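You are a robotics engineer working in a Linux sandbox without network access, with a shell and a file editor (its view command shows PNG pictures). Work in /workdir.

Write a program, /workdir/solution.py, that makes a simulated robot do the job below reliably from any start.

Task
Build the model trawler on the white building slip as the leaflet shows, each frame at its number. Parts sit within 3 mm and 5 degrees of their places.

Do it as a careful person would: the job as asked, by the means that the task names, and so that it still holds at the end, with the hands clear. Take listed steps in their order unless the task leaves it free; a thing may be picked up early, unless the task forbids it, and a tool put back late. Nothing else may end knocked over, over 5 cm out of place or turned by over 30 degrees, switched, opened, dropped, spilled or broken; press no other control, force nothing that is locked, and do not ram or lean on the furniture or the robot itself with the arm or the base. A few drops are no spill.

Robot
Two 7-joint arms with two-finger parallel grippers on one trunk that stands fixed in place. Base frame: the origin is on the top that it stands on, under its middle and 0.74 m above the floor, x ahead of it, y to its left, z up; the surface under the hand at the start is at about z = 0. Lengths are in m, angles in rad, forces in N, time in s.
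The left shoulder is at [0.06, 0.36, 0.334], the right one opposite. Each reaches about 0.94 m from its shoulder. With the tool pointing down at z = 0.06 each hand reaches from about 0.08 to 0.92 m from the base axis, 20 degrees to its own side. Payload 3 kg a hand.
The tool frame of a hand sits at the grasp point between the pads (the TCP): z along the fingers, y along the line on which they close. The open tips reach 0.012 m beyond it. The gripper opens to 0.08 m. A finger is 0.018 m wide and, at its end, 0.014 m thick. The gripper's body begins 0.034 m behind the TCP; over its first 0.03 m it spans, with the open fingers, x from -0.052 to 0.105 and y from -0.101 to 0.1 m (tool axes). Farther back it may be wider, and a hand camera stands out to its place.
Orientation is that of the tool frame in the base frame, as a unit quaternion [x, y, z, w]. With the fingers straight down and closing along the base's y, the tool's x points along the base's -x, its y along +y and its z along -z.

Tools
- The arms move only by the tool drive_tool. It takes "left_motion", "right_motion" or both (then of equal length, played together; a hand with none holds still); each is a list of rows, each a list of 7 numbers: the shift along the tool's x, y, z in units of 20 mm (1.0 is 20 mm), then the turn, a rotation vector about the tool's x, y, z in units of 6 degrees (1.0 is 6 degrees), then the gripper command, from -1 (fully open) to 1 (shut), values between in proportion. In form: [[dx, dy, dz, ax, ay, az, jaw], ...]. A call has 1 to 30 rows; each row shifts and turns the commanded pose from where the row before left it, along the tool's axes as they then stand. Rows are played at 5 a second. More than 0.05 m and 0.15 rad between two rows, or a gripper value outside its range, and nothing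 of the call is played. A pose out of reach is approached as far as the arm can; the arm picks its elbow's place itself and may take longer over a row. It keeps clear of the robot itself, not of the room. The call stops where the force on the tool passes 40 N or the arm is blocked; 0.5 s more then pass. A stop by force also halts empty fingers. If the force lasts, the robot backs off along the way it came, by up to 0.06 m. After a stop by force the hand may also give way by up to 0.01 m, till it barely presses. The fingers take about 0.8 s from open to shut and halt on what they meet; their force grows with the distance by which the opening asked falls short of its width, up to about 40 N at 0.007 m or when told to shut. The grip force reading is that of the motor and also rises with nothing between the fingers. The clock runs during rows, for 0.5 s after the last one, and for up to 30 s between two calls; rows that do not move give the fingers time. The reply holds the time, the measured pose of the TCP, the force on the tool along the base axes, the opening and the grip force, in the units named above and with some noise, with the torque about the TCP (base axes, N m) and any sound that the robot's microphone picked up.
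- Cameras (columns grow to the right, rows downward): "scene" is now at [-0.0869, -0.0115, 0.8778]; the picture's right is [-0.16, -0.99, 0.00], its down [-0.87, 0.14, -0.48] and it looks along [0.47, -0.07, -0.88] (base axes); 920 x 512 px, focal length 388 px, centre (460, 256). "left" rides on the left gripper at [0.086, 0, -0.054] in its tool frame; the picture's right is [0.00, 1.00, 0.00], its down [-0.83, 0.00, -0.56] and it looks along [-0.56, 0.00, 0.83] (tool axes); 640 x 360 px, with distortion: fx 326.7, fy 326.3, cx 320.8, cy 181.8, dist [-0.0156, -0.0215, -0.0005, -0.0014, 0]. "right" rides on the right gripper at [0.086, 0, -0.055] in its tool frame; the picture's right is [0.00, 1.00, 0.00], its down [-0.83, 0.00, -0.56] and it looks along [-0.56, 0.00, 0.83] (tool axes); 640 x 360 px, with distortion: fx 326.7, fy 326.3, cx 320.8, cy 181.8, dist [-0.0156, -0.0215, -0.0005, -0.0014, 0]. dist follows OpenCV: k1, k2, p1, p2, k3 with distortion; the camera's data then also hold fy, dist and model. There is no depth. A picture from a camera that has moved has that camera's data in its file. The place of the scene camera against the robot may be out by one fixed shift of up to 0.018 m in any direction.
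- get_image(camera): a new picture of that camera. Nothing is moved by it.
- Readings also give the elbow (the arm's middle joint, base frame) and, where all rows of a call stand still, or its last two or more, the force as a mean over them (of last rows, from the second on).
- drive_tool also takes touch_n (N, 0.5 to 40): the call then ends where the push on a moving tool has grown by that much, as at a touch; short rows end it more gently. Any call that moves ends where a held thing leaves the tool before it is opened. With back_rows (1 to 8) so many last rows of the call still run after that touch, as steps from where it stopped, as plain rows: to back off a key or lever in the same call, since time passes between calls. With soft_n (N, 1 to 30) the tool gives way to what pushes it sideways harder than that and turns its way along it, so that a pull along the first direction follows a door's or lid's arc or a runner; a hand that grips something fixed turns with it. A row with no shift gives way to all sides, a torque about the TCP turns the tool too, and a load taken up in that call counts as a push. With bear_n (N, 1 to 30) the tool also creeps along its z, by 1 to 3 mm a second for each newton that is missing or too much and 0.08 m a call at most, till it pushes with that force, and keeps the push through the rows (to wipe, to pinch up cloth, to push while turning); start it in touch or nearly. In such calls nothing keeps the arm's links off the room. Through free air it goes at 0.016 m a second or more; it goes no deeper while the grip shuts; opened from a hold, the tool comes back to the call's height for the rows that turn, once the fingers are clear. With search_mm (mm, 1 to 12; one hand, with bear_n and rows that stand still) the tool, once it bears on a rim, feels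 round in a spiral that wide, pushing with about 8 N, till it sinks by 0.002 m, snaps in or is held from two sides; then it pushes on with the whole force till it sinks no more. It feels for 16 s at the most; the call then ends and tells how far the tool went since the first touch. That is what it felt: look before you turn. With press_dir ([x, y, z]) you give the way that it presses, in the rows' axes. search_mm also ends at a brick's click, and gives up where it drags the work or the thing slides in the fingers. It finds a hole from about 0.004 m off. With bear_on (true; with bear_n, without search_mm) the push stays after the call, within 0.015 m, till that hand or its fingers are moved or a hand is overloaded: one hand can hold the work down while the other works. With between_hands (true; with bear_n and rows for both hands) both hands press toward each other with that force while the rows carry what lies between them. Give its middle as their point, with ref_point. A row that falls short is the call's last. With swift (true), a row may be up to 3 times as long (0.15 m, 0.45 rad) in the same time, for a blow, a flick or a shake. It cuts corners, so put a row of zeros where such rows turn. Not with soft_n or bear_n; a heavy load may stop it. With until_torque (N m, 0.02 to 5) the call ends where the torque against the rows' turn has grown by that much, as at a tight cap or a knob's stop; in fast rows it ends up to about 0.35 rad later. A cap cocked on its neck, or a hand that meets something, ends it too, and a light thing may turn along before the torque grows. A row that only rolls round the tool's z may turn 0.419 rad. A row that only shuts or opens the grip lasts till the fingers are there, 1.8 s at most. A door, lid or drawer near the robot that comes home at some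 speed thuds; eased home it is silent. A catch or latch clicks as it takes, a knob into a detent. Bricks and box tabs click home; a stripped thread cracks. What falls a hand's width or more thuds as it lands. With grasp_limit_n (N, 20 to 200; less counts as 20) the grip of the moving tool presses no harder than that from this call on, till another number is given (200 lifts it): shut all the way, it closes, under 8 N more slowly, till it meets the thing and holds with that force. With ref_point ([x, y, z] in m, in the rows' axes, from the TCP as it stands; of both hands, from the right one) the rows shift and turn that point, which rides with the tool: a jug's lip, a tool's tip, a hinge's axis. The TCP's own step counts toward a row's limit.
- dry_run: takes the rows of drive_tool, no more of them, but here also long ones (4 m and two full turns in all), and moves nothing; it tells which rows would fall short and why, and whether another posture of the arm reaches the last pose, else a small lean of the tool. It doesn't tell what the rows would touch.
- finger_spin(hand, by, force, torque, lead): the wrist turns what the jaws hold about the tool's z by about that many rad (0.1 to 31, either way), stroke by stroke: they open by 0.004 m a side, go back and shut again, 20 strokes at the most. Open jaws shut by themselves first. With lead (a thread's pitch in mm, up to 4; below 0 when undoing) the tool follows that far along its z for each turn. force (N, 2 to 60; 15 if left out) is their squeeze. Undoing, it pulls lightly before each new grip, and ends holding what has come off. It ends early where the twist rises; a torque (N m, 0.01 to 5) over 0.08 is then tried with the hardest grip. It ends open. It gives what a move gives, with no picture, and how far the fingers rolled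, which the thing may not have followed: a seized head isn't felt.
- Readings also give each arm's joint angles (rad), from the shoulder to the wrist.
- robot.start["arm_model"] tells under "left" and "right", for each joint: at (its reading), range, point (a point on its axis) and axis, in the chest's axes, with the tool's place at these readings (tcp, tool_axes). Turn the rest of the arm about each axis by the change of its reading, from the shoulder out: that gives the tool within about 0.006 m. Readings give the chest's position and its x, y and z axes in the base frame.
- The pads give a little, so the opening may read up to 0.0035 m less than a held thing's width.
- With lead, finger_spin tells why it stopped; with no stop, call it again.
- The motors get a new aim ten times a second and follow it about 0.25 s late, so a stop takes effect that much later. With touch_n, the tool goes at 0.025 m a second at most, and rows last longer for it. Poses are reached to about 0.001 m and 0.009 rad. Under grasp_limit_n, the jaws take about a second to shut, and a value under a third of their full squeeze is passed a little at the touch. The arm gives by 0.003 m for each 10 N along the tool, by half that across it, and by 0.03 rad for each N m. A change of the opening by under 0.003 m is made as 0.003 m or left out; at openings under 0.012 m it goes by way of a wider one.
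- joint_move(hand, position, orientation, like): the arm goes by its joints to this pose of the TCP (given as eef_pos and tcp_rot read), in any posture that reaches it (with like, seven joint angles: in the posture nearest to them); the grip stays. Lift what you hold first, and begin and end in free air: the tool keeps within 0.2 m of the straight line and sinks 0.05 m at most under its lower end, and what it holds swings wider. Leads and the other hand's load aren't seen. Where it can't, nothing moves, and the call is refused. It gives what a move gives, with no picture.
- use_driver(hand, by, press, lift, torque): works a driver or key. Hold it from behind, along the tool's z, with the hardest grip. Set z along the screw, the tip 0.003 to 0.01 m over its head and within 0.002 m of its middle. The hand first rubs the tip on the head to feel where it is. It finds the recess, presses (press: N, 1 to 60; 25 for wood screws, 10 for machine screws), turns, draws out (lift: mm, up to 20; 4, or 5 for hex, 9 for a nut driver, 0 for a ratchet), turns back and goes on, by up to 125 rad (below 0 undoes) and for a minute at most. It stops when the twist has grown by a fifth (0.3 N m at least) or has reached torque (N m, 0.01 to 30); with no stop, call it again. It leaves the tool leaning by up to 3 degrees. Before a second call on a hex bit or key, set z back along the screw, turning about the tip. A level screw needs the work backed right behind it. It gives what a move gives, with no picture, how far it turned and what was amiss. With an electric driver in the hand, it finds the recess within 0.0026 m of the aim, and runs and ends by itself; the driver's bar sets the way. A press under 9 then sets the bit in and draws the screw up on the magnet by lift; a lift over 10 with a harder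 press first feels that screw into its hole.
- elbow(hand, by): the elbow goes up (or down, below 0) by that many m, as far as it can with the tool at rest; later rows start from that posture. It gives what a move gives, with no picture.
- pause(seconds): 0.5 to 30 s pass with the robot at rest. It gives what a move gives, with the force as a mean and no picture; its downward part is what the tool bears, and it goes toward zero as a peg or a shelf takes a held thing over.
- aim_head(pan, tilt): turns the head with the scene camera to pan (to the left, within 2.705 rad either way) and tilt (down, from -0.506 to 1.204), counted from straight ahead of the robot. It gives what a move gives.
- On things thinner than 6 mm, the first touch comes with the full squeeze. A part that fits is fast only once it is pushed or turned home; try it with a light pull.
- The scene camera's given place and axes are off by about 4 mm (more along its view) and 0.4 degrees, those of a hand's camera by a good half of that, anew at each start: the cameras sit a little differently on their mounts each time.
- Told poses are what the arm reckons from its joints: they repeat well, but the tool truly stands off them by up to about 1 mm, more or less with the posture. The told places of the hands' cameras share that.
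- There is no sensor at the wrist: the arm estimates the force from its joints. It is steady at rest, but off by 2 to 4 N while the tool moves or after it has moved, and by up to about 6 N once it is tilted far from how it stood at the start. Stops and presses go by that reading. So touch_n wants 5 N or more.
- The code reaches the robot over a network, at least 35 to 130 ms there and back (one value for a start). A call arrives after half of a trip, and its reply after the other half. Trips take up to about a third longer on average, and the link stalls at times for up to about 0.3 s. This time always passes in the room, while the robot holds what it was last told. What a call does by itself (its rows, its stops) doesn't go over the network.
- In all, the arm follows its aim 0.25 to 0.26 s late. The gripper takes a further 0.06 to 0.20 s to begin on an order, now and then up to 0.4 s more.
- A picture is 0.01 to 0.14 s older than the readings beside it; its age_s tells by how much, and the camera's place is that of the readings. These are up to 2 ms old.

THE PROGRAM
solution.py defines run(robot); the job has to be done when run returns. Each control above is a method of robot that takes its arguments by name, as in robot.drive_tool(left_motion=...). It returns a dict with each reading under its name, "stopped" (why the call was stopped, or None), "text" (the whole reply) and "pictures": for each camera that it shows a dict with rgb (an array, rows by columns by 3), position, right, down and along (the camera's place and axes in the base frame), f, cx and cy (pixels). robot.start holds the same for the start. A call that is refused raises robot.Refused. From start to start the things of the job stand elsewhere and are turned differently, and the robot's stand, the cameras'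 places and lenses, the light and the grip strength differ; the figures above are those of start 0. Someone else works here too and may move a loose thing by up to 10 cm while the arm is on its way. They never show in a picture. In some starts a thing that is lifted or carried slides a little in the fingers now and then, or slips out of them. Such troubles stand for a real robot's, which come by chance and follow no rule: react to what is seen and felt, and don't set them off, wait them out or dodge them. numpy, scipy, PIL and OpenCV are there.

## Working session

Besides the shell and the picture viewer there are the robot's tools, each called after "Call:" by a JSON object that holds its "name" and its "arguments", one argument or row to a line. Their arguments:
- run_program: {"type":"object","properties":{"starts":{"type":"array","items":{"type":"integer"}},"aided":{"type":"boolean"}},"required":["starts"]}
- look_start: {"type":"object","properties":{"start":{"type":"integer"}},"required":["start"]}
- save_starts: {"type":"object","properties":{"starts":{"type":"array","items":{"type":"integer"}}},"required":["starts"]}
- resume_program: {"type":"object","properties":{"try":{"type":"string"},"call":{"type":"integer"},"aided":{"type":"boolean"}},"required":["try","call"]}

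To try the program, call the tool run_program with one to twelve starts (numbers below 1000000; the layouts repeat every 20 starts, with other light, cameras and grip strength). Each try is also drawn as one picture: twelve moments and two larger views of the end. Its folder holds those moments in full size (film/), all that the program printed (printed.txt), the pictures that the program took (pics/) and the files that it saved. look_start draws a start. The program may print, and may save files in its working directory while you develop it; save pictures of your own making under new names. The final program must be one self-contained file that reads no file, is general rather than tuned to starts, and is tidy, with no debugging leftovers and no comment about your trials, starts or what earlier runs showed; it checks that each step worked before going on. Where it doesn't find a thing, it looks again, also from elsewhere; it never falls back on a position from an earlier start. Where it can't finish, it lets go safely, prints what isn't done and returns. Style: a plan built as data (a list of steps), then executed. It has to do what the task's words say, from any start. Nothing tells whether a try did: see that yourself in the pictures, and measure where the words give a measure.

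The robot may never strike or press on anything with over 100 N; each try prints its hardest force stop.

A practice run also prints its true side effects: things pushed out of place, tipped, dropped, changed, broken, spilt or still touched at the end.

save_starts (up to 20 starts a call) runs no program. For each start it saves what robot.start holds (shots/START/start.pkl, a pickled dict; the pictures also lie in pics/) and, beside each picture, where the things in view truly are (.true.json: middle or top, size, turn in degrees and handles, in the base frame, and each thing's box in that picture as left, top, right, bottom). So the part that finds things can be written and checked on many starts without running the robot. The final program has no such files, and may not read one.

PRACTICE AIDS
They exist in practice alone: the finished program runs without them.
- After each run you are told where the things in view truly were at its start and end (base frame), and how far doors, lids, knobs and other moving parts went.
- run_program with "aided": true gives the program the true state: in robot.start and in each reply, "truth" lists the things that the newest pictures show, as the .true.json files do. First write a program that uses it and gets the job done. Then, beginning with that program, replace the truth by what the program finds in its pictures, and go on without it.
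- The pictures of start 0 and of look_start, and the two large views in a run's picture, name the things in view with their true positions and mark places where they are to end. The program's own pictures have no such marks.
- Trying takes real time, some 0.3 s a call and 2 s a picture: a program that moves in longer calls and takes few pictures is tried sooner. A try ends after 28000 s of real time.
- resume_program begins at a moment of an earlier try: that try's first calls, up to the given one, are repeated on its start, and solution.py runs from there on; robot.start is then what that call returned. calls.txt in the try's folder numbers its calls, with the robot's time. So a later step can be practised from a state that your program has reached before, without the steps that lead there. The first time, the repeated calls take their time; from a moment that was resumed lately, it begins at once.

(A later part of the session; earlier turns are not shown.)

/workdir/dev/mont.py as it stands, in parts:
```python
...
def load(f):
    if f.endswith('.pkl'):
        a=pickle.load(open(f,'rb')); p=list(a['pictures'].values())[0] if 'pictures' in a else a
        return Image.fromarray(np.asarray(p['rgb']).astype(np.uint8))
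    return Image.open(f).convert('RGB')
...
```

View /workdir/dev/a.png

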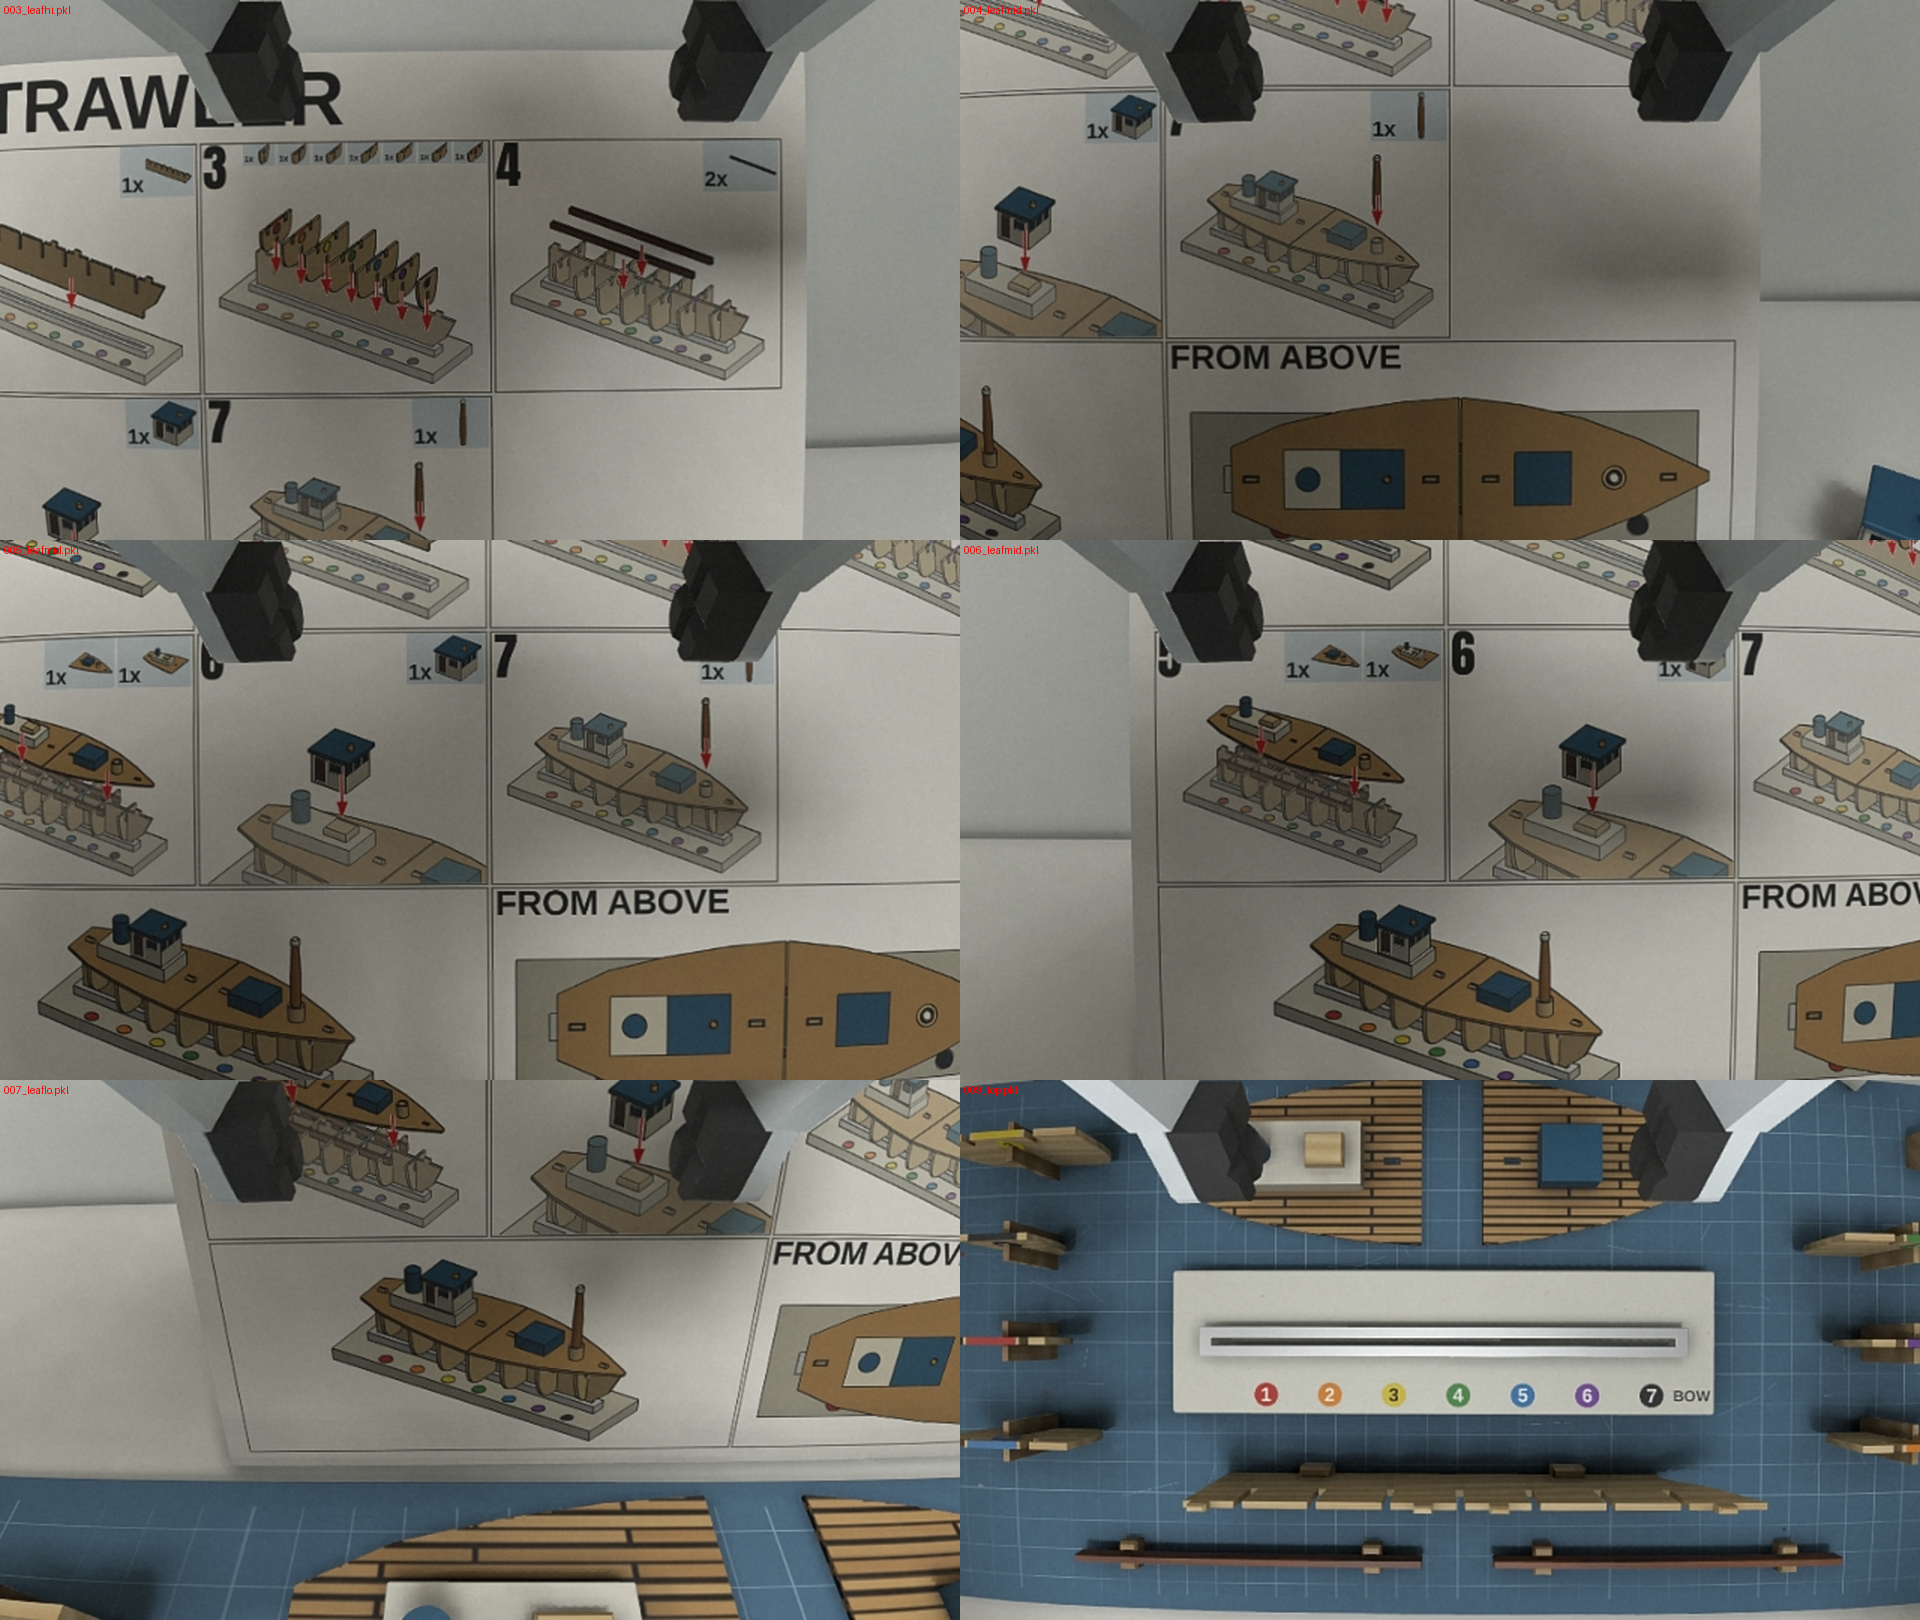

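View /workdir/start0/pics/000_scene.png

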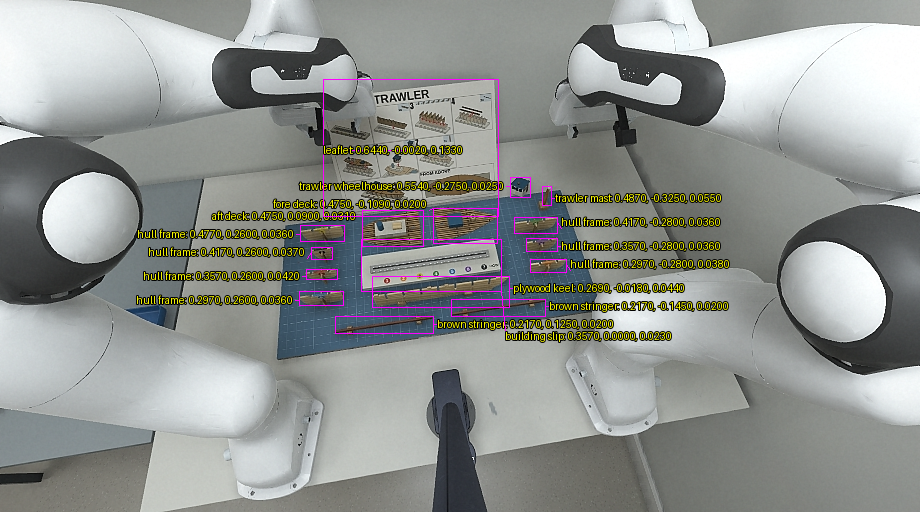

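```bash
cd /workdir; cat dev/e3.py; head -c 9000 runs/005_start0/printed.txt; head -c 1500 runs/005_start0/calls.txt
```

```text
def run(robot):
    x=X(robot); h='left'
    x.go('right',[0.35,-0.45,0.3],ori())
    cmd=list(x.pose(h))
    def path(ways,hold=0,**kw):
        rows=[]
        for p,R,step in ways:
            p=np.array(p,float); rows+=x.rows(cmd[0],cmd[1],p,R,-1,step); cmd[0],cmd[1]=p,R
        rows+=[[0,0,0,0,0,0,-1]]*hold
        while rows:
            x.last=robot.drive_tool(left_motion=rows[:30],**kw); rows=rows[30:]
        q,Q=x.pose(h)
        return (q-cmd[0])*1000,np.degrees(Rot.from_matrix(Q@cmd[1].T).as_rotvec())
    def show(tag,e): print(tag,np.round(e[0],1),np.round(e[1],2),x.last['left_contact_force'],x.last['left_joint angles'])
    rng=np.random.default_rng(0); R=ori()
    P=np.array([0.357,0.0,0.13])
    for i in range(8):
        show('rand',path([(P+rng.uniform(-0.04,0.04,3),ori(rng.uniform(-20,20)),0.04)]))
    show('at',path([(P,R,0.04)]))
    for i in range(3): show('hold',path([],hold=10))
    for name,off,step in [('down8',[0,0,8],0.008),('down8slow',[0,0,8],0.001),('diag',[3,3,5],0.008),('diagslow',[3,3,5],0.001),('diagvslow',[2,2,2],0.0003)]:
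        for i in range(5):
            T=P+np.r_[rng.uniform(-0.0008,0.0008,2),0]
            show(name+str(np.round((T-P)*1000,1)),path([(T+np.array(off)/1000,R,0.04),(T,R,step)]))
            if i>2:
                for k in range(2): show('     on',path([(T-[0,0,0.002*(k+1)],R,0.001)]))
    for amp,n in ((2,8),(1.5,16)):
        for i in range(5):
            T=P+np.r_[rng.uniform(-0.0008,0.0008,2),0]
            ways=[(T+amp/1000*(1-k/n)*(-1)**k*np.array([1,1,1]),ori(amp/2*(1-k/n)*(-1)**k),0.04) for k in range(n+1)]
            show(f'dither{amp}',path(ways))
    print('slow ramp y')
    for i in range(16): show('y',path([(cmd[0]+[0,0.0003,0],R,0.04)]))
    print('slow ramp x')
    for i in range(16): show('x',path([(cmd[0]+[0.0003,0,0],R,0.04)]))
t=1.4 right to [ 350. -450.  300.] err [-0.2 -0.5 -0.5] rot [ 0.11 -0.23  0.11] F [-1.1, 1.2, 0.2] w 0.08 g 0.1 stop None
rand [-0.4 -0.3  0. ] [0.04 0.23 0.11] [-0.8, 0.3, -1.2] [0.593, 0.288, 0.272, 2.433, -0.176, 0.438, 0.681]
rand [-0.7  0.3  0.4] [-0.1  -0.24  0.22] [-1.7, -0.8, -1.8] [0.565, 0.093, 0.222, 2.543, -0.045, 0.506, 0.99]
rand [-0.4  0.5  0.5] [-0.23  0.04  0.08] [0.4, 0.6, -1.8] [0.557, 0.009, 0.267, 2.594, 0.0, 0.539, 0.476]
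rand [-0.1 -0.4  0.6] [0.25 0.2  0.  ] [-0.4, -0.8, -2.7] [0.607, 0.206, 0.272, 2.346, -0.098, 0.606, 0.728]
rand [-0.4  0.4  0.7] [-0.11  0.23  0.23] [-0.7, 1.5, -1.7] [0.592, 0.216, 0.225, 2.457, -0.099, 0.476, 0.85]
rand [-0.1 -0.1 -0. ] [-0.1  -0.23  0.19] [1.4, 1.5, -2.4] [0.696, 0.106, 0.281, 2.508, -0.065, 0.529, 1.138]
rand [0.6 0.  1.2] [-0.11 -0.02  0.11] [0.0, -0.2, -2.6] [0.646, 0.066, 0.23, 2.461, -0.026, 0.613, 1.232]
rand [-0.3 -0.1  0.5] [-0.23  0.01 -0.03] [-0.4, -0.1, -2.7] [0.6, 0.098, 0.236, 2.513, -0.038, 0.532, 0.789]
at [-0.3  0.   0.7] [-0.11  0.    0.  ] [-0.6, 0.8, -1.7] [0.634, 0.136, 0.239, 2.515, -0.066, 0.494, 0.93]
hold [-0.2  0.1  0.7] [-0.23  0.   -0.11] [-0.5, 0.9, -1.4] [0.632, 0.136, 0.241, 2.515, -0.065, 0.492, 0.925]
hold [-0.2  0.1  0.7] [-0.23  0.   -0.11] [-0.6, 0.9, -1.5] [0.632, 0.136, 0.241, 2.515, -0.065, 0.492, 0.925]
hold [-0.2  0.1  0.7] [-0.23  0.    0.  ] [-0.5, 0.8, -1.5] [0.632, 0.136, 0.241, 2.515, -0.065, 0.492, 0.925]
down8[-0.6  0.4  0. ] [-0.2  0.2  0.5] [-0.11  0.   -0.11] [-0.3, 1.1, -2.1] [0.632, 0.134, 0.241, 2.517, -0.063, 0.492, 0.927]
down8[ 0.  -0.3  0. ] [0.1 0.  0.8] [-0.23  0.    0.  ] [0.7, 1.2, -1.9] [0.63, 0.136, 0.241, 2.513, -0.065, 0.494, 0.925]
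down8[-0.   0.6  0. ] [ 0.3 -0.   1.1] [-0.23  0.    0.  ] [0.1, 1.5, -0.3] [0.63, 0.134, 0.241, 2.515, -0.063, 0.494, 0.923]
down8[ 0.7 -0.2  0. ] [-0.2 -0.5  0.9] [-0.23  0.    0.  ] [0.7, 1.8, -2.8] [0.63, 0.138, 0.243, 2.512, -0.065, 0.496, 0.927]
     on [-0.3 -0.4  0.3] [-0.23  0.    0.  ] [0.5, 1.1, -2.7] [0.63, 0.143, 0.241, 2.513, -0.068, 0.489, 0.929]
     on [-0.3 -0.2  0. ] [-0.23  0.   -0.11] [1.4, 1.1, -2.0] [0.63, 0.15, 0.239, 2.513, -0.072, 0.482, 0.93]
down8[ 0.1 -0.3  0. ] [-0.1  0.1  0.5] [-0.23  0.    0.  ] [0.1, 0.2, -2.0] [0.63, 0.138, 0.243, 2.513, -0.065, 0.494, 0.927]
     on [-0.4 -0.1  0.1] [-0.23  0.    0.  ] [1.1, -0.2, -1.0] [0.63, 0.143, 0.243, 2.513, -0.068, 0.487, 0.929]
     on [-0.1 -0.1  0. ] [-0.23  0.    0.  ] [0.7, -0.5, -0.7] [0.63, 0.15, 0.241, 2.513, -0.072, 0.482, 0.932]
down8slow[ 0.2 -0.3  0. ] [-0.4 -0.  -0.2] [-0.11  0.    0.  ] [0.1, 1.0, 0.7] [0.628, 0.14, 0.244, 2.513, -0.066, 0.492, 0.929]
down8slow[-0.2  0.6  0. ] [0.1 0.1 0.1] [-0.23  0.    0.  ] [-0.1, -0.6, -0.8] [0.627, 0.136, 0.244, 2.517, -0.066, 0.492, 0.925]
down8slow[-0.4  0.2  0. ] [-0.5 -0.5 -0.3] [-0.23  0.   -0.11] [-1.0, 0.0, -1.0] [0.628, 0.138, 0.246, 2.515, -0.066, 0.49, 0.929]
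down8slow[-0.7  0.5  0. ] [-0.1  0.3 -0.5] [-0.11  0.    0.  ] [0.2, -1.3, 0.4] [0.627, 0.138, 0.246, 2.519, -0.066, 0.49, 0.927]
     on [0.2 0.1 0.1] [-0.23  0.   -0.11] [0.3, -1.3, 0.4] [0.627, 0.141, 0.244, 2.519, -0.068, 0.485, 0.929]
     on [ 0.1  0.1 -0.3] [-0.23  0.   -0.11] [0.4, -1.2, 0.1] [0.627, 0.148, 0.243, 2.517, -0.072, 0.48, 0.932]
down8slow[ 0.5 -0.4  0. ] [-0.4  0.  -0.6] [-0.23  0.    0.  ] [0.2, -0.5, 0.2] [0.627, 0.14, 0.246, 2.513, -0.068, 0.49, 0.929]
     on [-0.5  0.  -0.7] [-0.23  0.    0.  ] [0.4, -0.6, 0.1] [0.627, 0.147, 0.244, 2.513, -0.072, 0.485, 0.932]
     on [-0.6 -0.1 -0.4] [-0.23  0.   -0.11] [0.1, -0.9, 0.8] [0.627, 0.152, 0.244, 2.513, -0.073, 0.482, 0.934]
diag[ 0.6 -0.7  0. ] [-0.4 -0.3 -0.5] [-0.11  0.    0.  ] [0.2, 1.0, 0.3] [0.627, 0.141, 0.246, 2.512, -0.07, 0.492, 0.93]
diag[-0.3 -0.6  0. ] [-0.2 -0.1 -0.4] [-0.23  0.   -0.11] [0.2, 0.7, 1.1] [0.627, 0.14, 0.248, 2.513, -0.068, 0.492, 0.93]
diag[-0.1  0.5  0. ] [-0.3 -0.1 -0.9] [-0.11  0.    0.  ] [-1.1, 0.2, 0.1] [0.625, 0.14, 0.246, 2.515, -0.068, 0.489, 0.929]
diag[-0.4 -0.7  0. ] [ 0.  -0.6 -0.2] [-0.11  0.   -0.11] [-0.7, 0.6, 0.1] [0.627, 0.141, 0.248, 2.512, -0.07, 0.492, 0.932]
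     on [ 0.  -0.6 -0.7] [-0.23  0.   -0.11] [-0.7, 0.1, -0.5] [0.627, 0.147, 0.248, 2.512, -0.072, 0.487, 0.934]
     on [-0.1 -0.4 -0.9] [-0.23  0.   -0.11] [-0.8, -0.1, -0.9] [0.627, 0.152, 0.246, 2.513, -0.075, 0.48, 0.935]
diag[-0.2 -0.5  0. ] [-0.   0.2 -0.7] [-0.23  0.   -0.11] [0.7, 0.9, -2.5] [0.623, 0.14, 0.248, 2.513, -0.068, 0.49, 0.929]
     on [ 0.2 -0.6 -1. ] [-0.23  0.   -0.11] [-0.1, 0.6, -1.5] [0.625, 0.148, 0.248, 2.512, -0.073, 0.485, 0.934]
     on [-0.2 -0.6 -1.6] [-0.23  0.   -0.11] [-0.4, 1.3, -1.7] [0.627, 0.155, 0.246, 2.512, -0.077, 0.478, 0.935]
diagslow[-0.7  0.1  0. ] [-0.1 -0.6 -0.7] [-0.23  0.   -0.11] [-1.1, 1.4, -2.5] [0.623, 0.14, 0.25, 2.515, -0.068, 0.49, 0.93]
diagslow[-0.3  0.3  0. ] [-0.6 -0.3 -1.1] [-0.23  0.   -0.11] [0.6, 1.5, -2.7] [0.623, 0.141, 0.25, 2.517, -0.07, 0.489, 0.93]
diagslow[-0.5  0.7  0. ] [ 0.4  0.3 -0.8] [-0.23  0.   -0.11] [0.7, 1.0, -1.9] [0.621, 0.14, 0.25, 2.517, -0.068, 0.489, 0.927]
diagslow[-0.2 -0.6  0. ] [ 0.5  0.9 -0.4] [-0.23  0.   -0.11] [1.2, 0.1, -1.0] [0.621, 0.14, 0.25, 2.515, -0.068, 0.49, 0.927]
     on [ 0.2 -0.1 -0.7] [-0.23  0.   -0.11] [0.9, 0.7, -1.0] [0.623, 0.147, 0.248, 2.512, -0.073, 0.485, 0.932]
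     on [ 0.3  0.2 -1.2] [-0.23  0.   -0.11] [1.4, -0.2, -0.6] [0.623, 0.154, 0.248, 2.513, -0.077, 0.478, 0.934]
diagslow[0.2 0.7 0. ] [ 0.5  1.  -0.9] [-0.11  0.    0.  ] [1.0, 1.0, -1.1] [0.618, 0.138, 0.25, 2.517, -0.068, 0.49, 0.925]
     on [ 0.3  0.5 -1.1] [-0.23  0.    0.  ] [0.7, 1.6, -0.4] [0.62, 0.145, 0.248, 2.517, -0.072, 0.483, 0.929]
     on [ 0.4  0.8 -1.4] [-0.23  0.   -0.11] [0.1, 0.8, -0.6] [0.62, 0.152, 0.248, 2.517, -0.075, 0.478, 0.93]
diagvslow[-0.1  0.7  0. ] [ 0.5  0.1 -0.9] [-0.23  0.   -0.11] [-0.1, 1.1, -1.2] [0.62, 0.14, 0.25, 2.517, -0.07, 0.489, 0.927]
diagvslow[-0.  -0.1  0. ] [-0.6 -0.3 -1.8] [-0.23  0.   -0.11] [0.2, 0.9, -2.0] [0.621, 0.143, 0.251, 2.515, -0.072, 0.487, 0.932]
diagvslow[0.2 0.8 0. ] [-0.7 -0.2 -2.2] [-0.23  0.   -0.11] [-0.9, 0.8, -2.0] [0.62, 0.143, 0.251, 2.517, -0.072, 0.485, 0.93]
diagvslow[ 0.7 -0.1  0. ] [-1.3 -0.9 -2.3] [-0.23  0.   -0.11] [-0.5, 0.5, -3.3] [0.621, 0.147, 0.251, 2.513, -0.073, 0.487, 0.934]
     on [-0.6 -0.7 -2.9] [-0.23  0.   -0.11] [-1.2, 0.5, -3.4] [0.621, 0.154, 0.25, 2.512, -0.077, 0.48, 0.935]
     on [-0.6 -1.1 -3.3] [-0.23  0.   -0.11] [-1.8, -0.6, -2.7] [0.623, 0.161, 0.248, 2.512, -0.08, 0.475, 0.939]
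diagvslow[ 0.4 -0.   0. ] [-1.7 -1.2 -3.4] [-0.23  0.    0.  ] [-0.5, 1.2, -2.2] [0.621, 0.148, 0.251, 2.515, -0.075, 0.483, 0.937]
     on [-1.8 -1.2 -3.6] [-0.23  0.   -0.11] [0.4, 0.8, -2.2] [0.623, 0.154, 0.251, 2.513, -0.079, 0.476, 0.939]
     on [-1.7 -1.3 -3. ] [-0.23  0.   -0.11] [0.4, 0.4, -2.4] [0.623, 0.159, 0.25, 2.513, -0.08, 0.473, 0.941]
dither2 [-1.6 -1.4 -3.8] [-0.11  0.   -0.23] [-1.2, 0.3, -1.9] [0.621, 0.148, 0.253, 2.515, -0.075, 0.483, 0.935]
dither2 [-1.6 -0.6 -3.5] [-0.11  0.11 -0.11] [0.2, -0.3, -1.3] [0.62, 0.147, 0.253, 2.515, -0.075, 0.485, 0.934]
dither2 [-2.  -0.8 -3.7] [-0.11  0.11  0.  ] [-0.2, -0.5, -2.3] [0.62, 0.147, 0.253, 2.515, -0.075, 0.483, 0.937]
dither2 [-2.1 -0.8 -3.3] [-0.11  0.11 -0.11] [-0.2, 0.6, -3.0] [0.621, 0.145, 0.255, 2.519, -0.073, 0.483, 0.937]
dither2 [-2.  -0.3 -3.4] [-0.11  0.11 -0.23] [0.3, 1.6, -1.5] [0.618, 0.147, 0.255, 2.517, -0.073, 0.483, 0.93]
dither1.5 [-2.5 -0.3 -3.5] [-0.11  0.11 -0.11] [0.5, 0.0, -1.3] [0.62, 0.143, 0.257, 2.52, -0.073, 0.482, 0.935]
dither1.5 [-2.4 -0.6 -3.5] [-0.11  0.11  0.  ] [0.6, 0.9, -2.7] [0.618, 0.147, 0.255, 2.517, -0.075, 0.483, 0.935]
dither1.5 [-2.5 -0.4 -3.6] [-0.11  0.11 -0.11] [0.6, 2.1, -0.8] [0.618, 0.143, 0.257, 2.522, -0.073, 0.482, 0.935]
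dither1.5 [-2.2 -0.3 -3.7] [-0.11  0.11 -0.23] [-0.1, 1.8, -2.4] [0.616, 0.147, 0.257, 2.517, -0.075, 0.485, 0.934]
dither1.5 [-2.8 -0.3 -3.9] [0.   0.11 0.  ] [2.2, -0.5, -2.4] [0.618, 0.148, 0.257, 2.515, -0.077, 0.485, 0.939]
slow ramp y
y [-2.8 -0.6 -3.9] [0.   0.11 0.  ] [2.2, -0.6, -2.4] [0.618, 0.148, 0.257, 2.515, -0.077, 0.485, 0.939]
y [-2.8 -0.9 -3.9] [0.   0.11 0.  ] [2.1, -0.6, -2.5] [0.618, 0.148, 0.257, 2.515, -0.077, 0.485, 0.939]
y [-2.6 -0.2 -3.9] [0.   0.11 0.  ] [2.5, -0.6, -2.0] [0.616, 0.147, 0.257, 2.519, -0.075, 0.485, 0.937]
y [-2.6 -0.6 -3.9] [0.   0.11 0.  ] [2.4, -0.6, -1.9] [0.616, 0.147, 0.257, 2.519, -0.075, 0.485, 0.937]
y [-2.6 -0.9 -3.9] [0.   0.11 0.  ] [2.4, -0.7, -1.9] [0.616, 0.147, 0.257, 2.519, -0.075, 0.485, 0.937]
y [-2.1 -0.1 -4. ] [0.   0.11 0.  ] [2.5, -0.6, -2.0] [0.616, 0.145, 0.257, 2.52, -0.075, 0.483, 0.935]
y [-2.2 -0.5 -4.1] [0.   0.11 0.  ] [2.4, -0.7, -1.9] [0.616, 0.145, 0.257, 2.52, -0.075, 0.483, 0.935]
y [-2.2 -0.8 -4.1] [0.   0.11 0.  ] [2.3, -0.6, -1.8] [0.616, 0.145, 0.257, 2.52, -0.075, 0.483, 0.935]
y [-2.2 -1.1 -4.1] [0.   0.11 0.  ] [2.4, -0.6, -2.0] [0.616, 0.145, 0.257, 2.52, -0.075, 0.483, 0.935]
y [-2.  -0.5 -4.1] [0.   0.11 0.  ] [2.01 1.4 s drive_tool
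2 3.8 s drive_tool
3 5.2 s drive_tool
4 6.7 s drive_tool
5 7.7 s drive_tool
6 8.7 s drive_tool
7 9.8 s drive_tool
8 10.9 s drive_tool
9 12.1 s drive_tool
10 12.9 s drive_tool
11 15.5 s drive_tool
12 18.1 s drive_tool
13 20.7 s drive_tool
14 21.9 s drive_tool
15 23.1 s drive_tool
16 24.4 s drive_tool
17 25.6 s drive_tool
18 26.8 s drive_tool
19 28.0 s drive_tool
20 29.2 s drive_tool
21 30.4 s drive_tool
22 31.6 s drive_tool
23 34.2 s drive_tool
24 36.8 s drive_tool
25 39.5 s drive_tool
26 42.0 s drive_tool
27 43.3 s drive_tool
28 44.5 s drive_tool
29 47.1 s drive_tool
30 48.3 s drive_tool
31 49.5 s drive_tool
32 50.5 s drive_tool
33 51.7 s drive_tool
34 52.7 s drive_tool
35 53.7 s drive_tool
36 54.9 s drive_tool
37 56.1 s drive_tool
38 57.1 s drive_tool
39 58.3 s drive_tool
40 59.6 s drive_tool
41 61.8 s drive_tool
42 64.0 s drive_tool
43 66.2 s drive_tool
44 68.4 s drive_tool
45 69.7 s drive_tool
46 70.8 s drive_tool
47 73.0 s drive_tool
48 74.2 s drive_tool
49 75.5 s drive_tool
50 78.7 s drive_tool
51 81.9 s drive_tool
52 85.1 s drive_tool
53 88.3 s drive_tool
54 89.5 s drive_tool
55 90.7 s drive_tool
56 93.9 s drive_tool
57 95.1 s drive_tool
58 96.3 s drive_tool
59 98.7 s drive_tool
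60 101.2 s drive_tool
61 103.6 s drive_tool
62 106.0 s drive_tool
63 108.4 s drive_tool
64 112.4 s drive_tool
65 116.4 s drive_tool
66 120.4 s drive_tool
67 124.4 s drive_tool
68 128.4 s drive_tool
69 129.2 s drive_tool
70 130.0 s drive_tool
71 130.8 s drive_tool
72 131.7 s dr
```

```bash
cd /workdir; python3 -c "
import pickle,numpy as np
s=pickle.load(open('shots/3/start.pkl','rb'))
print(s.keys())
for h in ('left','right'):
    for k,v in s['arm_model'][h].items(): print(h,k,np.round(v,3).tolist())
print(s['text'][:1500])
"; cat dev/e2.py; grep -n err runs/004_start0/printed.txt | head -40
```

```text
dict_keys(['stopped', 'text', 'time_s', 'left_eef_pos', 'left_tcp_rot', 'left_contact_force', 'left_wrist_torque', 'left_width', 'left_grip_force', 'left_joint angles', 'left_elbow', 'right_eef_pos', 'right_tcp_rot', 'right_contact_force', 'right_wrist_torque', 'right_width', 'right_grip_force', 'right_joint angles', 'right_elbow', 'chest position', 'chest axes', 'pictures', 'arm_model'])
left at [-0.083, -0.38, 0.39, 2.462, 0.164, 1.039, 0.197]
left range [[-2.862, 2.862], [-1.728, 1.728], [-2.862, 2.862], [0.105, 3.037], [-2.862, 2.862], [-0.576, 3.124], [-3.648, 2.077]]
left point [[0.06, 0.36, 0.0], [0.06, 0.36, 0.0], [-0.057, 0.35, 0.294], [0.016, 0.325, 0.322], [0.379, 0.239, 0.197], [0.379, 0.239, 0.197], [0.465, 0.222, 0.09]]
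left axis [[0.0, 0.0, -1.0], [-0.083, 0.996, 0.0], [0.37, 0.031, -0.929], [0.274, 0.951, 0.141], [-0.846, 0.169, 0.507], [0.196, 0.981, 0.0], [-0.0, -0.0, 1.0]]
def fine(x,h,p,R,n=4,step=0.04,hold=0):
    for i in range(n):
        x.go(h,p,R,step=step,hold=hold)
def run(robot):
    x=X(robot)
    x.go('right',[0.35,-0.45,0.3],ori())
    print('--- repeat corrections')
    fine(x,'left',[0.357,0.0,0.15],ori())
    print('--- zero rows')
    for i in range(3):
        a=robot.drive_tool(left_motion=[[0,0,0,0,0,0,-1]]*3); x.last=a; print(a['left_eef_pos'],a['left_tcp_rot'],a['left_contact_force'])
    print('--- small steps x')
    for ax in range(3):
      for d in (0.2,0.2,0.2,0.2,-0.2,-0.2,-0.2,-0.2,0.5,-0.5,1,-1):
        p0=np.array(x.last['left_eef_pos']); row=[0,0,0,0,0,0,-1]; row[ax]=d/20
        a=robot.drive_tool(left_motion=[row]); x.last=a; print(ax,d,np.round((np.array(a['left_eef_pos'])-p0)*1000,1),a['left_tcp_rot'],a['left_contact_force'])
    print('--- small turns')
    for d in (0.1,0.1,0.1,0.1,-0.1,-0.1,-0.1,-0.1,0.3,-0.3):
        a=robot.drive_tool(left_motion=[[0,0,0,0,0,d/6,-1]]); x.last=a; print(d,a['left_eef_pos'],a['left_tcp_rot'],a['left_joint angles'])
    print('--- descents')
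    for i in range(6):
        a=robot.drive_tool(left_motion=[[0,0,0.25,0,0,0,-1]]); x.last=a; print(a['left_eef_pos'],a['left_tcp_rot'],a['left_contact_force'])
    for i in range(3):
        a=robot.drive_tool(left_motion=[[0,0,0.05,0,0,0,-1]]*8,touch_n=6); x.last=a; print(a['left_eef_pos'],a['left_tcp_rot'],a['left_contact_force'],a['stopped'],a['time_s'])
    print(robot.dry_run(left_motion=[[0,0,0,0,0,-16,-1],[3,10,0,0,0,0,-1]]))
    def v(h,t,d,R,name='cal'):
        p=np.array(t)-R@CAMA*d-R@CAMP
        x.go(h,p,R,hold=2); a=x.r.get_image(camera=h); a['state']=x.last
        pickle.dump(a,open(f'{x.n:03d}_{h}_{name}.pkl','wb')); x.n+=1
    for h,s in (('left',-1),('right',1)):
        for yaw,pitch,y,d in [(0,34,0,0.3),(0,34,0,0.17),(0,15,0.05,0.2),(0,0,-0.05,0.2),(30,30,0,0.22),(60,34,0,0.25),(90,34,0,0.25),(90,0,0.0,0.22),(90,0,-0.06,0.2),(135,30,0,0.25),(180,30,0,0.22),(180,10,0,0.25),(90,20,0,0.25),(0,20,0,0.25),(-45,20,0,0.25),(-70,0,0,0.25),(0,34,0,0.4)]:
            v(h,[0.33,y,0.026],d,ori(s*yaw,pitch))
        if h=='left':
            x.go(h,[0.4,0.26,0.25],ori(-90)); 
            v(h,[0.39,0.26,0.04],0.22,ori(-180,10),'back')
            x.go(h,[0.35,0.45,0.3],ori(-90))
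    pickle.dump(robot.start,open('start.pk','wb'))
1:t=1.4 right to [ 350. -450.  300.] err [-0.2 -0.5 -0.5] rot [ 0.11 -0.23  0.11] F [-1.1, 1.2, 0.2] w 0.08 g 0.1 stop None
3:t=3.8 left to [357.   0. 150.] err [-0.4 -0.2 -0.2] rot [0.11 0.   0.  ] F [-1.1, 0.7, -0.1] w 0.08 g 0.0 stop None
4:t=4.6 left to [357.   0. 150.] err [-0.1 -0.   0.1] rot [0. 0. 0.] F [-1.1, 0.7, -0.1] w 0.08 g 0.1 stop None
5:t=5.4 left to [357.   0. 150.] err [-0.1 -0.   0.1] rot [0. 0. 0.] F [-1.1, 0.7, -0.1] w 0.08 g 0.1 stop None
6:t=6.2 left to [357.   0. 150.] err [-0.1 -0.   0.1] rot [0. 0. 0.] F [-1.0, 0.7, -0.1] w 0.08 g 0.0 stop None
70:t=61.0 left to [369.8   0.  233.2] err [-0.2  0.3  0.1] rot [-0.07  0.08 -0.22] F [0.5, 1.8, -1.3] w 0.08 g 0.1 stop None
71:t=62.9 left to [370.4   0.  103.2] err [ 0.3  0.3 -0.4] rot [-0.01 -0.17  0.36] F [0.3, 2.0, -3.5] w 0.08 g 0.0 stop None
72:t=64.6 left to [333.2  50.  140.4] err [ 0.3 -0.2 -0.5] rot [0.01 0.06 0.11] F [1.3, 0.1, -2.1] w 0.08 g 0.0 stop None
73:t=66.3 left to [303.4 -50.  137.3] err [-1.1 -0.7  0.7] rot [-0.11  0.23 -0.11] F [-1.4, 2.1, -2.1] w 0.08 g 0.1 stop None
74:t=68.7 left to [357.  -15.6 155.7] err [1.  1.  0.3] rot [-0.26 -0.42 -0.08] F [-0.2, 0.4, -1.5] w 0.08 g 0.1 stop None
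75:t=70.6 left to [350.  -34.7 183.2] err [ 0.2 -0.3 -0.3] rot [ 0.39  0.34 -0.19] F [-0.6, 3.2, 0.7] w 0.08 g 0.1 stop None
76:t=72.5 left to [330.  -40.  183.2] err [-0.2 -0.5  0.6] rot [-0.05 -0.26  0.01] F [1.3, 1.4, -0.9] w 0.08 g 0.1 stop None
77:t=74.6 left to [330.   37.8 153.9] err [-0.8  0.3 -0.4] rot [-0.08  0.41  0.16] F [-0.4, 0.3, -1.0] w 0.08 g 0.1 stop None
78:t=76.1 left to [330.  -33.4 137.3] err [ 0.7  0.  -0.2] rot [-0.08 -0.08  0.08] F [0.8, 0.3, -0.8] w 0.08 g 0.0 stop None
79:t=78.9 left to [309.5 -20.5 185.6] err [-0.6 -0.   0.1] rot [ 0.31 -0.35 -0.17] F [0.5, -0.5, -1.5] w 0.08 g 0.1 stop None
80:t=81.2 left to [298.8  -0.  155.7] err [-0.7 -0.2  0.3] rot [-0.14  0.09  0.08] F [-0.8, -2.4, -0.8] w 0.08 g 0.1 stop None
81:t=83.1 left to [357.4   0.  185.9] err [ 0.8 -0.3 -0.8] rot [-0.22  0.13 -0.13] F [-2.3, 0.3, -1.4] w 0.08 g 0.0 stop None
82:t=86.6 left to [330.   -0.8 188.2] err [-0.3 -0.1  0. ] rot [ 0.36 -0.03  0.16] F [2.5, -0.4, -1.3] w 0.08 g 0.1 stop None
83:t=90.1 left to [330.8   0.  188.2] err [ 0.1 -0.1 -0.1] rot [ 0.09  0.04 -0.13] F [-0.2, 2.1, -2.5] w 0.08 g 0.0 stop None
84:t=92.4 left to [330.6   0.6 188.2] err [-0.4  0.4  0.7] rot [-0.17  0.02  0.18] F [1.5, 1.5, -3.2] w 0.08 g 0.0 stop None
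85:t=96.0 left to [311.3 -51.4 178.7] err [ 0.1 -0.5 -0.1] rot [-0.09 -0.07 -0.11] F [-0.6, 0.4, -1.2] w 0.08 g 0.1 stop None
86:t=99.1 left to [369.4   0.  333.2] err [0.3 0.6 0. ] rot [-0.03 -0.06 -0.11] F [-0.6, 1.3, -2.6] w 0.08 g 0.0 stop None
87:t=102.2 left to [400. 260. 250.] err [-1.1 -0.2 -0.1] rot [-0.08 -0.08 -0.16] F [-0.7, -0.5, -3.1] w 0.08 g 0.0 stop None
88:t=105.6 left to [405.  260.  172.5] err [ 0.3 -0.4 -0.2] rot [0.22 0.24 0.13] F [0.4, 0.8, -1.4] w 0.08 g 0.1 stop None
89:t=106.5 left to [350. 450. 300.] err [  55.1 -189.1 -126.7] rot [  7.92  -7.56 -89.18] F [0.9, -0.1, -1.8] w 0.08 g 0.1 stop None
90:t=109.9 right to [369.8   0.  233.2] err [1.2 0.1 0.4] rot [ 0.11  0.19 -0.03] F [-0.5, -1.1, 1.4] w 0.08 g 0.1 stop None
91:t=111.8 right to [370.4   0.  103.2] err [ 0.  -0.4  0.4] rot [-0.14 -0.17 -0.08] F [-1.1, 0.4, 0.3] w 0.08 g 0.1 stop None
92:t=113.5 right to [333.2  50.  140.4] err [0.  0.5 0.2] rot [ 0.07  0.29 -0.36] F [-0.4, -0.2, -0.2] w 0.08 g 0.1 stop None
93:t=115.2 right to [303.4 -50.  137.3] err [ 0.3 -0.8 -0.8] rot [-0.11 -0.34  0.23] F [0.5, 2.0, 0.1] w 0.08 g 0.0 stop None
94:t=117.6 right to [357.   15.6 155.7] err [ 0.2 -0.5  0.6] rot [0.35 0.21 0.12] F [-0.8, -0.5, -0.3] w 0.08 g 0.0 stop None
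95:t=119.5 right to [350.   34.7 183.2] err [0.2 1.4 0. ] rot [-0.25 -0.04 -0.06] F [-0.4, -0.8, -1.5] w 0.08 g 0.1 stop None
96:t=120.9 right to [330.   40.  183.2] err [ 9.7 -2.6 -0.4] rot [ -0.16  -0.02 -14.52] F [1.1, -0.4, -0.5] w 0.08 g 0.3 stop None
97:t=123.0 right to [330.  -37.8 153.9] err [0.4 0.3 0.4] rot [-0.16  0.    0.16] F [-0.2, 1.0, 0.2] w 0.08 g 0.1 stop None
98:t=124.5 right to [330.  -86.6 137.3] err [-0.9  0.1 -0.1] rot [ 0.24 -0.08 -0.32] F [-1.0, 2.5, 0.9] w 0.08 g 0.1 stop None
99:t=127.0 right to [309.5  20.5 185.6] err [ 0.2  0.  -0.3] rot [ 0.1  -0.01  0.12] F [-0.1, 0.2, -1.0] w 0.08 g 0.0 stop None
100:t=129.3 right to [298.8   0.  155.7] err [-0.2  0.4  0.2] rot [-0.33 -0.27 -0.09] F [-0.2, -0.1, 0.5] w 0.08 g 0.0 stop None
101:t=131.1 right to [357.4  -0.  185.9] err [ 0.  -0.2 -0.8] rot [-0.02  0.24  0.23] F [-1.5, 0.2, 0.0] w 0.08 g 0.0 stop None
102:t=134.6 right to [330.    0.8 188.2] err [-0.5 -0.3  0.2] rot [ 0.05 -0.12 -0.23] F [1.5, -0.1, -0.7] w 0.08 g 0.1 stop None
103:t=138.1 right to [330.8   0.  188.2] err [ 0.6 -0.2  0.1] rot [ 0.02 -0.08  0.11] F [-0.3, 0.2, -1.4] w 0.08 g 0.2 stop None
104:t=140.4 right to [330.6  -0.6 188.2] err [0.  0.2 0. ] rot [ 0.05 -0.08  0.08] F [-0.8, 1.2, 0.4] w 0.08 g 0.1 stop NoneTraceback (most recent call last):
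  File "<string>", line 6, in <module>
    for k,v in s['arm_model'][h].items(): print(h,k,np.round(v,3).tolist())
                                                    ~~~~~~~~^^^^^
    return _wrapfunc(a, 'round', decimals=decimals, out=out)
    return _wrapit(obj, method, *args, **kwds)
    result = getattr(arr, method)(*args, **kwds)
numpy._core._exceptions._UFuncOutputCastingError: Cannot cast ufunc 'multiply' output from dtype('float64') to dtype('bool') with casting rule 'same_kind'
```

```bash
mkdir -p /workdir/dev/src && cd /workdir/dev && cat > mlib.py <<'EOF'
import math, pickle
import numpy as np
from scipy.spatial.transform import Rotation
DOWN=np.diag([-1.,1,-1])
def rot(axis,deg): return Rotation.from_euler(axis,deg,degrees=True).as_matrix()
def pose(p=(0,0,0),R=np.eye(3)):
    T=np.eye(4); T[:3,:3]=R; T[:3,3]=p; return T
def down(p,yaw=0,pitch=0,roll=0): return pose(p,rot('z',yaw)@rot('y',pitch)@rot('x',roll)@DOWN)
def moved(T,d): 
    T=T.copy(); T[:3,3]+=d; return T
def rotvec(R): return Rotation.from_matrix(R).as_rotvec()
def expm(v): return Rotation.from_rotvec(v).as_matrix()
def wrap(a): return (a+180)%360-180
def turned(T,axis,deg,about):
    Q=expm(np.array(axis,float)*math.radians(deg)); return pose(Q@(T[:3,3]-about)+about,Q@T[:3,:3])
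class Rig:
    def __init__(s,robot):
        s.robot=robot; s.state=robot.start; s.n=0; s.calls=0
        s.left=Hand(s,'left',1); s.right=Hand(s,'right',-1)
class Hand:
    def __init__(s,rig,name,side):
        s.rig=rig; s.name=name; s.side=side; s.sh=np.array([60,360.*side]); s.jaw=float(np.clip(1-s.width/40,-1,1)) if s.get('grip_force')<5 else 1
    def get(s,k): return s.rig.state[s.name+'_'+k]
    @property
    def pose(s): return pose(np.array(s.get('eef_pos'))*1000,Rotation.from_quat(s.get('tcp_rot')).as_matrix())
    @property
    def width(s): return s.get('width')*1000
    def drive(s,rows,**kw):
        for i in range(0,len(rows),30):
            s.rig.state=s.rig.robot.drive_tool(**{s.name+'_motion':rows[i:i+30]},**kw); s.rig.calls+=1
            if s.rig.state['stopped']: break
        return s.rig.state['stopped']
    def rows(s,goals,step=40,turn=0.13):
        T=s.pose; out=[]
        for G in goals:
            rv=rotvec(T[:3,:3].T@G[:3,:3]); d=G[:3,3]-T[:3,3]
            n=max(1,math.ceil(np.linalg.norm(d)/step),math.ceil(np.linalg.norm(rv)/turn))
            for i in range(n):
                R=T[:3,:3]@expm(rv*i/n); out.append([*(R.T@d/n/20).tolist(),*(np.degrees(rv)/n/6).tolist(),s.jaw])
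            T=G
        return out
    def err(s,G):
        T=s.pose; return T[:3,3]-G[:3,3],np.degrees(rotvec(T[:3,:3]@G[:3,:3].T))
    def say(s,tag,G=None):
        e=s.err(G) if G is not None else (s.pose[:3,3],np.zeros(3))
        print(f"#{s.rig.calls} t={s.rig.state['time_s']:.1f} {s.name} {tag} z={s.pose[2,3]:.1f} err {np.round(e[0],1)} rot {np.round(e[1],2)} F {s.get('contact_force')} M {s.get('wrist_torque')} w {s.width:.1f} g {s.get('grip_force')} stop {s.rig.state['stopped']}")
    def go(s,*goals,width=None,step=40,hold=0,tag='go',**kw):
        if width is not None: s.jaw=1-width/40
        r=s.drive(s.rows(goals,step)+[[0]*6+[s.jaw]]*hold,**kw)
        if tag: s.say(tag,goals[-1])
        return r
    def grip(s,width,**kw):
        s.jaw=1-width/40; s.drive([[0]*6+[s.jaw]],**kw); s.say('grip')
    def settle(s,G,tol=0.2,rtol=0.2,n=6):
        for i in range(n):
            e,r=s.err(G)
            if np.abs(e[:2]).max()<=tol and abs(e[2])<0.6 and np.abs(r).max()<=rtol: break
            s.go(G,tag=None)
        s.say(f'settle{i}',G)
    def polar(s,T):
        d=T[:2,3]-s.sh; b=math.degrees(math.atan2(d[1],d[0]))
        q=Rotation.from_matrix(T[:3,:3]@DOWN).as_quat(); yaw=math.degrees(2*math.atan2(q[2],q[3]))
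        mid=b-45*s.side; yaw=mid+wrap(yaw-mid)
        return np.r_[np.hypot(*d),b,T[2,3],yaw,rotvec(rot('z',-yaw)@T[:3,:3]@DOWN)]
    def arc(s,A,B):
        a,b=s.polar(A),s.polar(B); n=max(1,math.ceil(max(np.linalg.norm(A[:3,3]-B[:3,3])*1.1/38,(abs(a[3]-b[3])+np.degrees(np.linalg.norm(a[4:]-b[4:])))/7.2)))
        out=[]
        for i in range(1,n+1):
            c=a+(b-a)*i/n; t=math.radians(c[1])
            out.append(pose([s.sh[0]+c[0]*math.cos(t),s.sh[1]+c[0]*math.sin(t),c[2]],rot('z',c[3])@expm(c[4:])@DOWN))
        return out
    def travel(s,G,z=170,**kw):
        T=s.pose; A=moved(T,[0,0,max(0,z-T[2,3])]); B=moved(G,[0,0,max(0,z-G[2,3])])
        s.go(A,*s.arc(A,B),G,tag='travel',**kw)
    def park(s): s.travel(down([330,400*s.side,620],-45*s.side))
    def snap(s,tag):
        a=s.rig.robot.get_image(camera=s.name); s.rig.calls+=1; a['state']={k:v for k,v in s.rig.state.items() if k!='pictures'}
        pickle.dump(a,open(f'{s.rig.n:03d}_{s.name}_{tag}.pkl','wb')); s.rig.n+=1
        return a
    def view(s,target,dist,yaw,pitch,tag,z=170):
        T=down([0,0,0],yaw,pitch); T[:3,3]=np.array(target)-T[:3,:3]@(np.array([-0.5628,0,0.8267])*dist+[86,0,-54])
        s.travel(T,z=z,hold=1); return s.snap(tag)
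EOF
cat > e5.py <<'EOF'
YC=0.
X0=357.35
def insert(h,G,gap,depth,name):
    """G: seated tool pose; the part first meets at depth above it"""
    h.go(moved(G,[0,0,depth+1.5]),step=10,tag='near'); h.settle(moved(G,[0,0,depth+1.5]))
    st=h.go(moved(G,[0,0,-1.5]),step=3,touch_n=6,tag='down')
    for i in range(2):
        if h.pose[2,3]>G[2,3]+1.5:
            h.drive([[0]*6+[h.jaw]]*2,bear_n=8,search_mm=3); h.say('search',G); print(h.rig.state['text'][:700])
def run(robot):
    g=Rig(robot); L,R=g.left,g.right
    pickle.dump(robot.start,open('start.pk','wb'))
    for h,o,s in ((R,L,1),(L,R,-1)):
        o.park()
        for yaw,pitch,y,d in [(0,34,0,300),(0,10,0,200),(45,30,0,220),(90,34,0,250),(90,0,0,200),(180,20,0,220)]:
            h.view([330,YC+y,26],d,s*yaw,pitch,'cal')
    # keel
    h=L; P=down([X0-88,YC-8,58],-90)
    h.travel(moved(P,[0,0,45]),width=30,hold=1); h.snap('keel_pre')
    h.go(P,step=15); h.settle(P); h.snap('keel_at'); h.grip(0); h.snap('keel_grip')
    h.go(moved(P,[0,0,30]),step=8,tag='lift'); h.snap('keel_lift')
    G=down([X0,YC-8,74],-90)
    h.travel(moved(G,[0,0,18]),z=120,hold=1); h.snap('keel_hover')
    insert(h,G,0,10,'keel'); h.snap('keel_in')
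    h.grip(30); h.go(moved(G,[0,0,50]),hold=1); h.snap('keel_done')
    frames={1:(0,260,36),2:(-60,-280,44),3:(120,260,48),4:(60,-280,48),5:(-60,260,48),6:(0,-280,48),7:(60,260,46)}
    last=L
    for k in (1,3,7,5,4,6,2):
        x,y,ht=frames[k]; h=L if (y>0)!=(x<0) else R
        if h is not last: last.park()
        last=h; yaw=-90 if h is L else 90
        P=down([X0+x,YC+y,60-15+12.5],yaw)
        if k!=7: P=moved(P,[0,0,0])
        P[2,3]=63.5
        h.travel(moved(P,[0,0,35]),width=30,hold=1); h.snap(f'f{k}_pre')
        h.go(P,step=15); h.settle(P); h.grip(0); h.snap(f'f{k}_grip')
        h.go(moved(P,[0,0,45]),step=8,tag='lift')
        G=down([X0,YC+150-40*k,63.5+26.5],yaw-90)
        h.travel(moved(G,[0,0,ht+8]),z=165,hold=1); h.snap(f'f{k}_hover')
        insert(h,G,0,ht,'f'); h.snap(f'f{k}_in')
        h.grip(24); h.go(moved(h.pose,[0,0,50]),hold=1); h.snap(f'f{k}_done')
    last.view([X0,YC,60],260,-90 if last is L else 90,10,'end'); last.view([X0,YC,60],260,0,0,'end')
EOF
python3 - <<'EOF'
import json,glob
for s in range(20):
    for f in sorted(glob.glob(f'/workdir/shots/{s}/pics/*.true.json'))[:1]:
        t={x['name']:x for x in json.load(open(f))['things']}
        print(s,t['building slip']['centre'],t['trawler wheelhouse']['centre'],t['trawler wheelhouse']['yaw'],t['trawler wheelhouse']['tilt'],t['leaflet']['centre'])
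EOF
cat mlib.py e5.py > ../solution.py
```

```text
0 [0.357, 0.0, 0.023] [0.554, -0.275, 0.025] 135.0 15 [0.644, -0.002, 0.133]
1 [0.357, 0.0, 0.023] [0.502, -0.277, 0.029] -130.0 0 [0.642, -0.01, 0.133]
2 [0.357, 0.1, 0.023] [0.519, -0.308, 0.025] 71.0 19 [0.642, 0.09, 0.133]
3 [0.357, 0.1, 0.023] [0.401, -0.327, 0.02] 95.0 86 [0.644, 0.105, 0.133]
4 [0.357, 0.1, 0.023] [0.38, -0.303, 0.026] 115.0 18 [0.642, 0.09, 0.133]
5 [0.357, 0.1, 0.023] [0.371, -0.287, 0.029] 54.0 0 [0.644, 0.02, 0.133]
6 [0.357, 0.1, 0.023] [0.467, -0.308, 0.025] 140.0 14 [0.642, 0.09, 0.133]
7 [0.357, 0.1, 0.023] [0.474, -0.275, 0.029] 158.0 0 [0.642, 0.09, 0.133]
8 [0.357, 0.0, 0.023] [0.461, -0.262, 0.029] -112.0 0 [0.642, -0.01, 0.133]
9 [0.357, 0.1, 0.023] [0.366, -0.275, 0.029] -169.0 0 [0.646, 0.073, 0.133]
10 [0.357, 0.1, 0.023] [0.48, -0.272, 0.029] 151.0 0 [0.642, 0.09, 0.133]
11 [0.357, 0.1, 0.023] [0.51, -0.305, 0.025] -107.0 19 [0.649, 0.097, 0.133]
12 [0.357, 0.0, 0.023] [0.535, -0.348, 0.029] -2.0 0 [0.642, -0.01, 0.133]
13 [0.357, -0.1, 0.023] [0.477, -0.506, 0.025] 148.0 16 [0.644, -0.069, 0.133]
14 [0.357, 0.05, 0.023] [0.556, -0.238, 0.025] 54.0 15 [0.645, 0.048, 0.133]
15 [0.357, -0.05, 0.023] [0.339, -0.421, 0.029] -76.0 0 [0.642, -0.06, 0.133]Traceback (most recent call last):
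  File "<stdin>", line 5, in <module>
KeyError: 'building slip'
```

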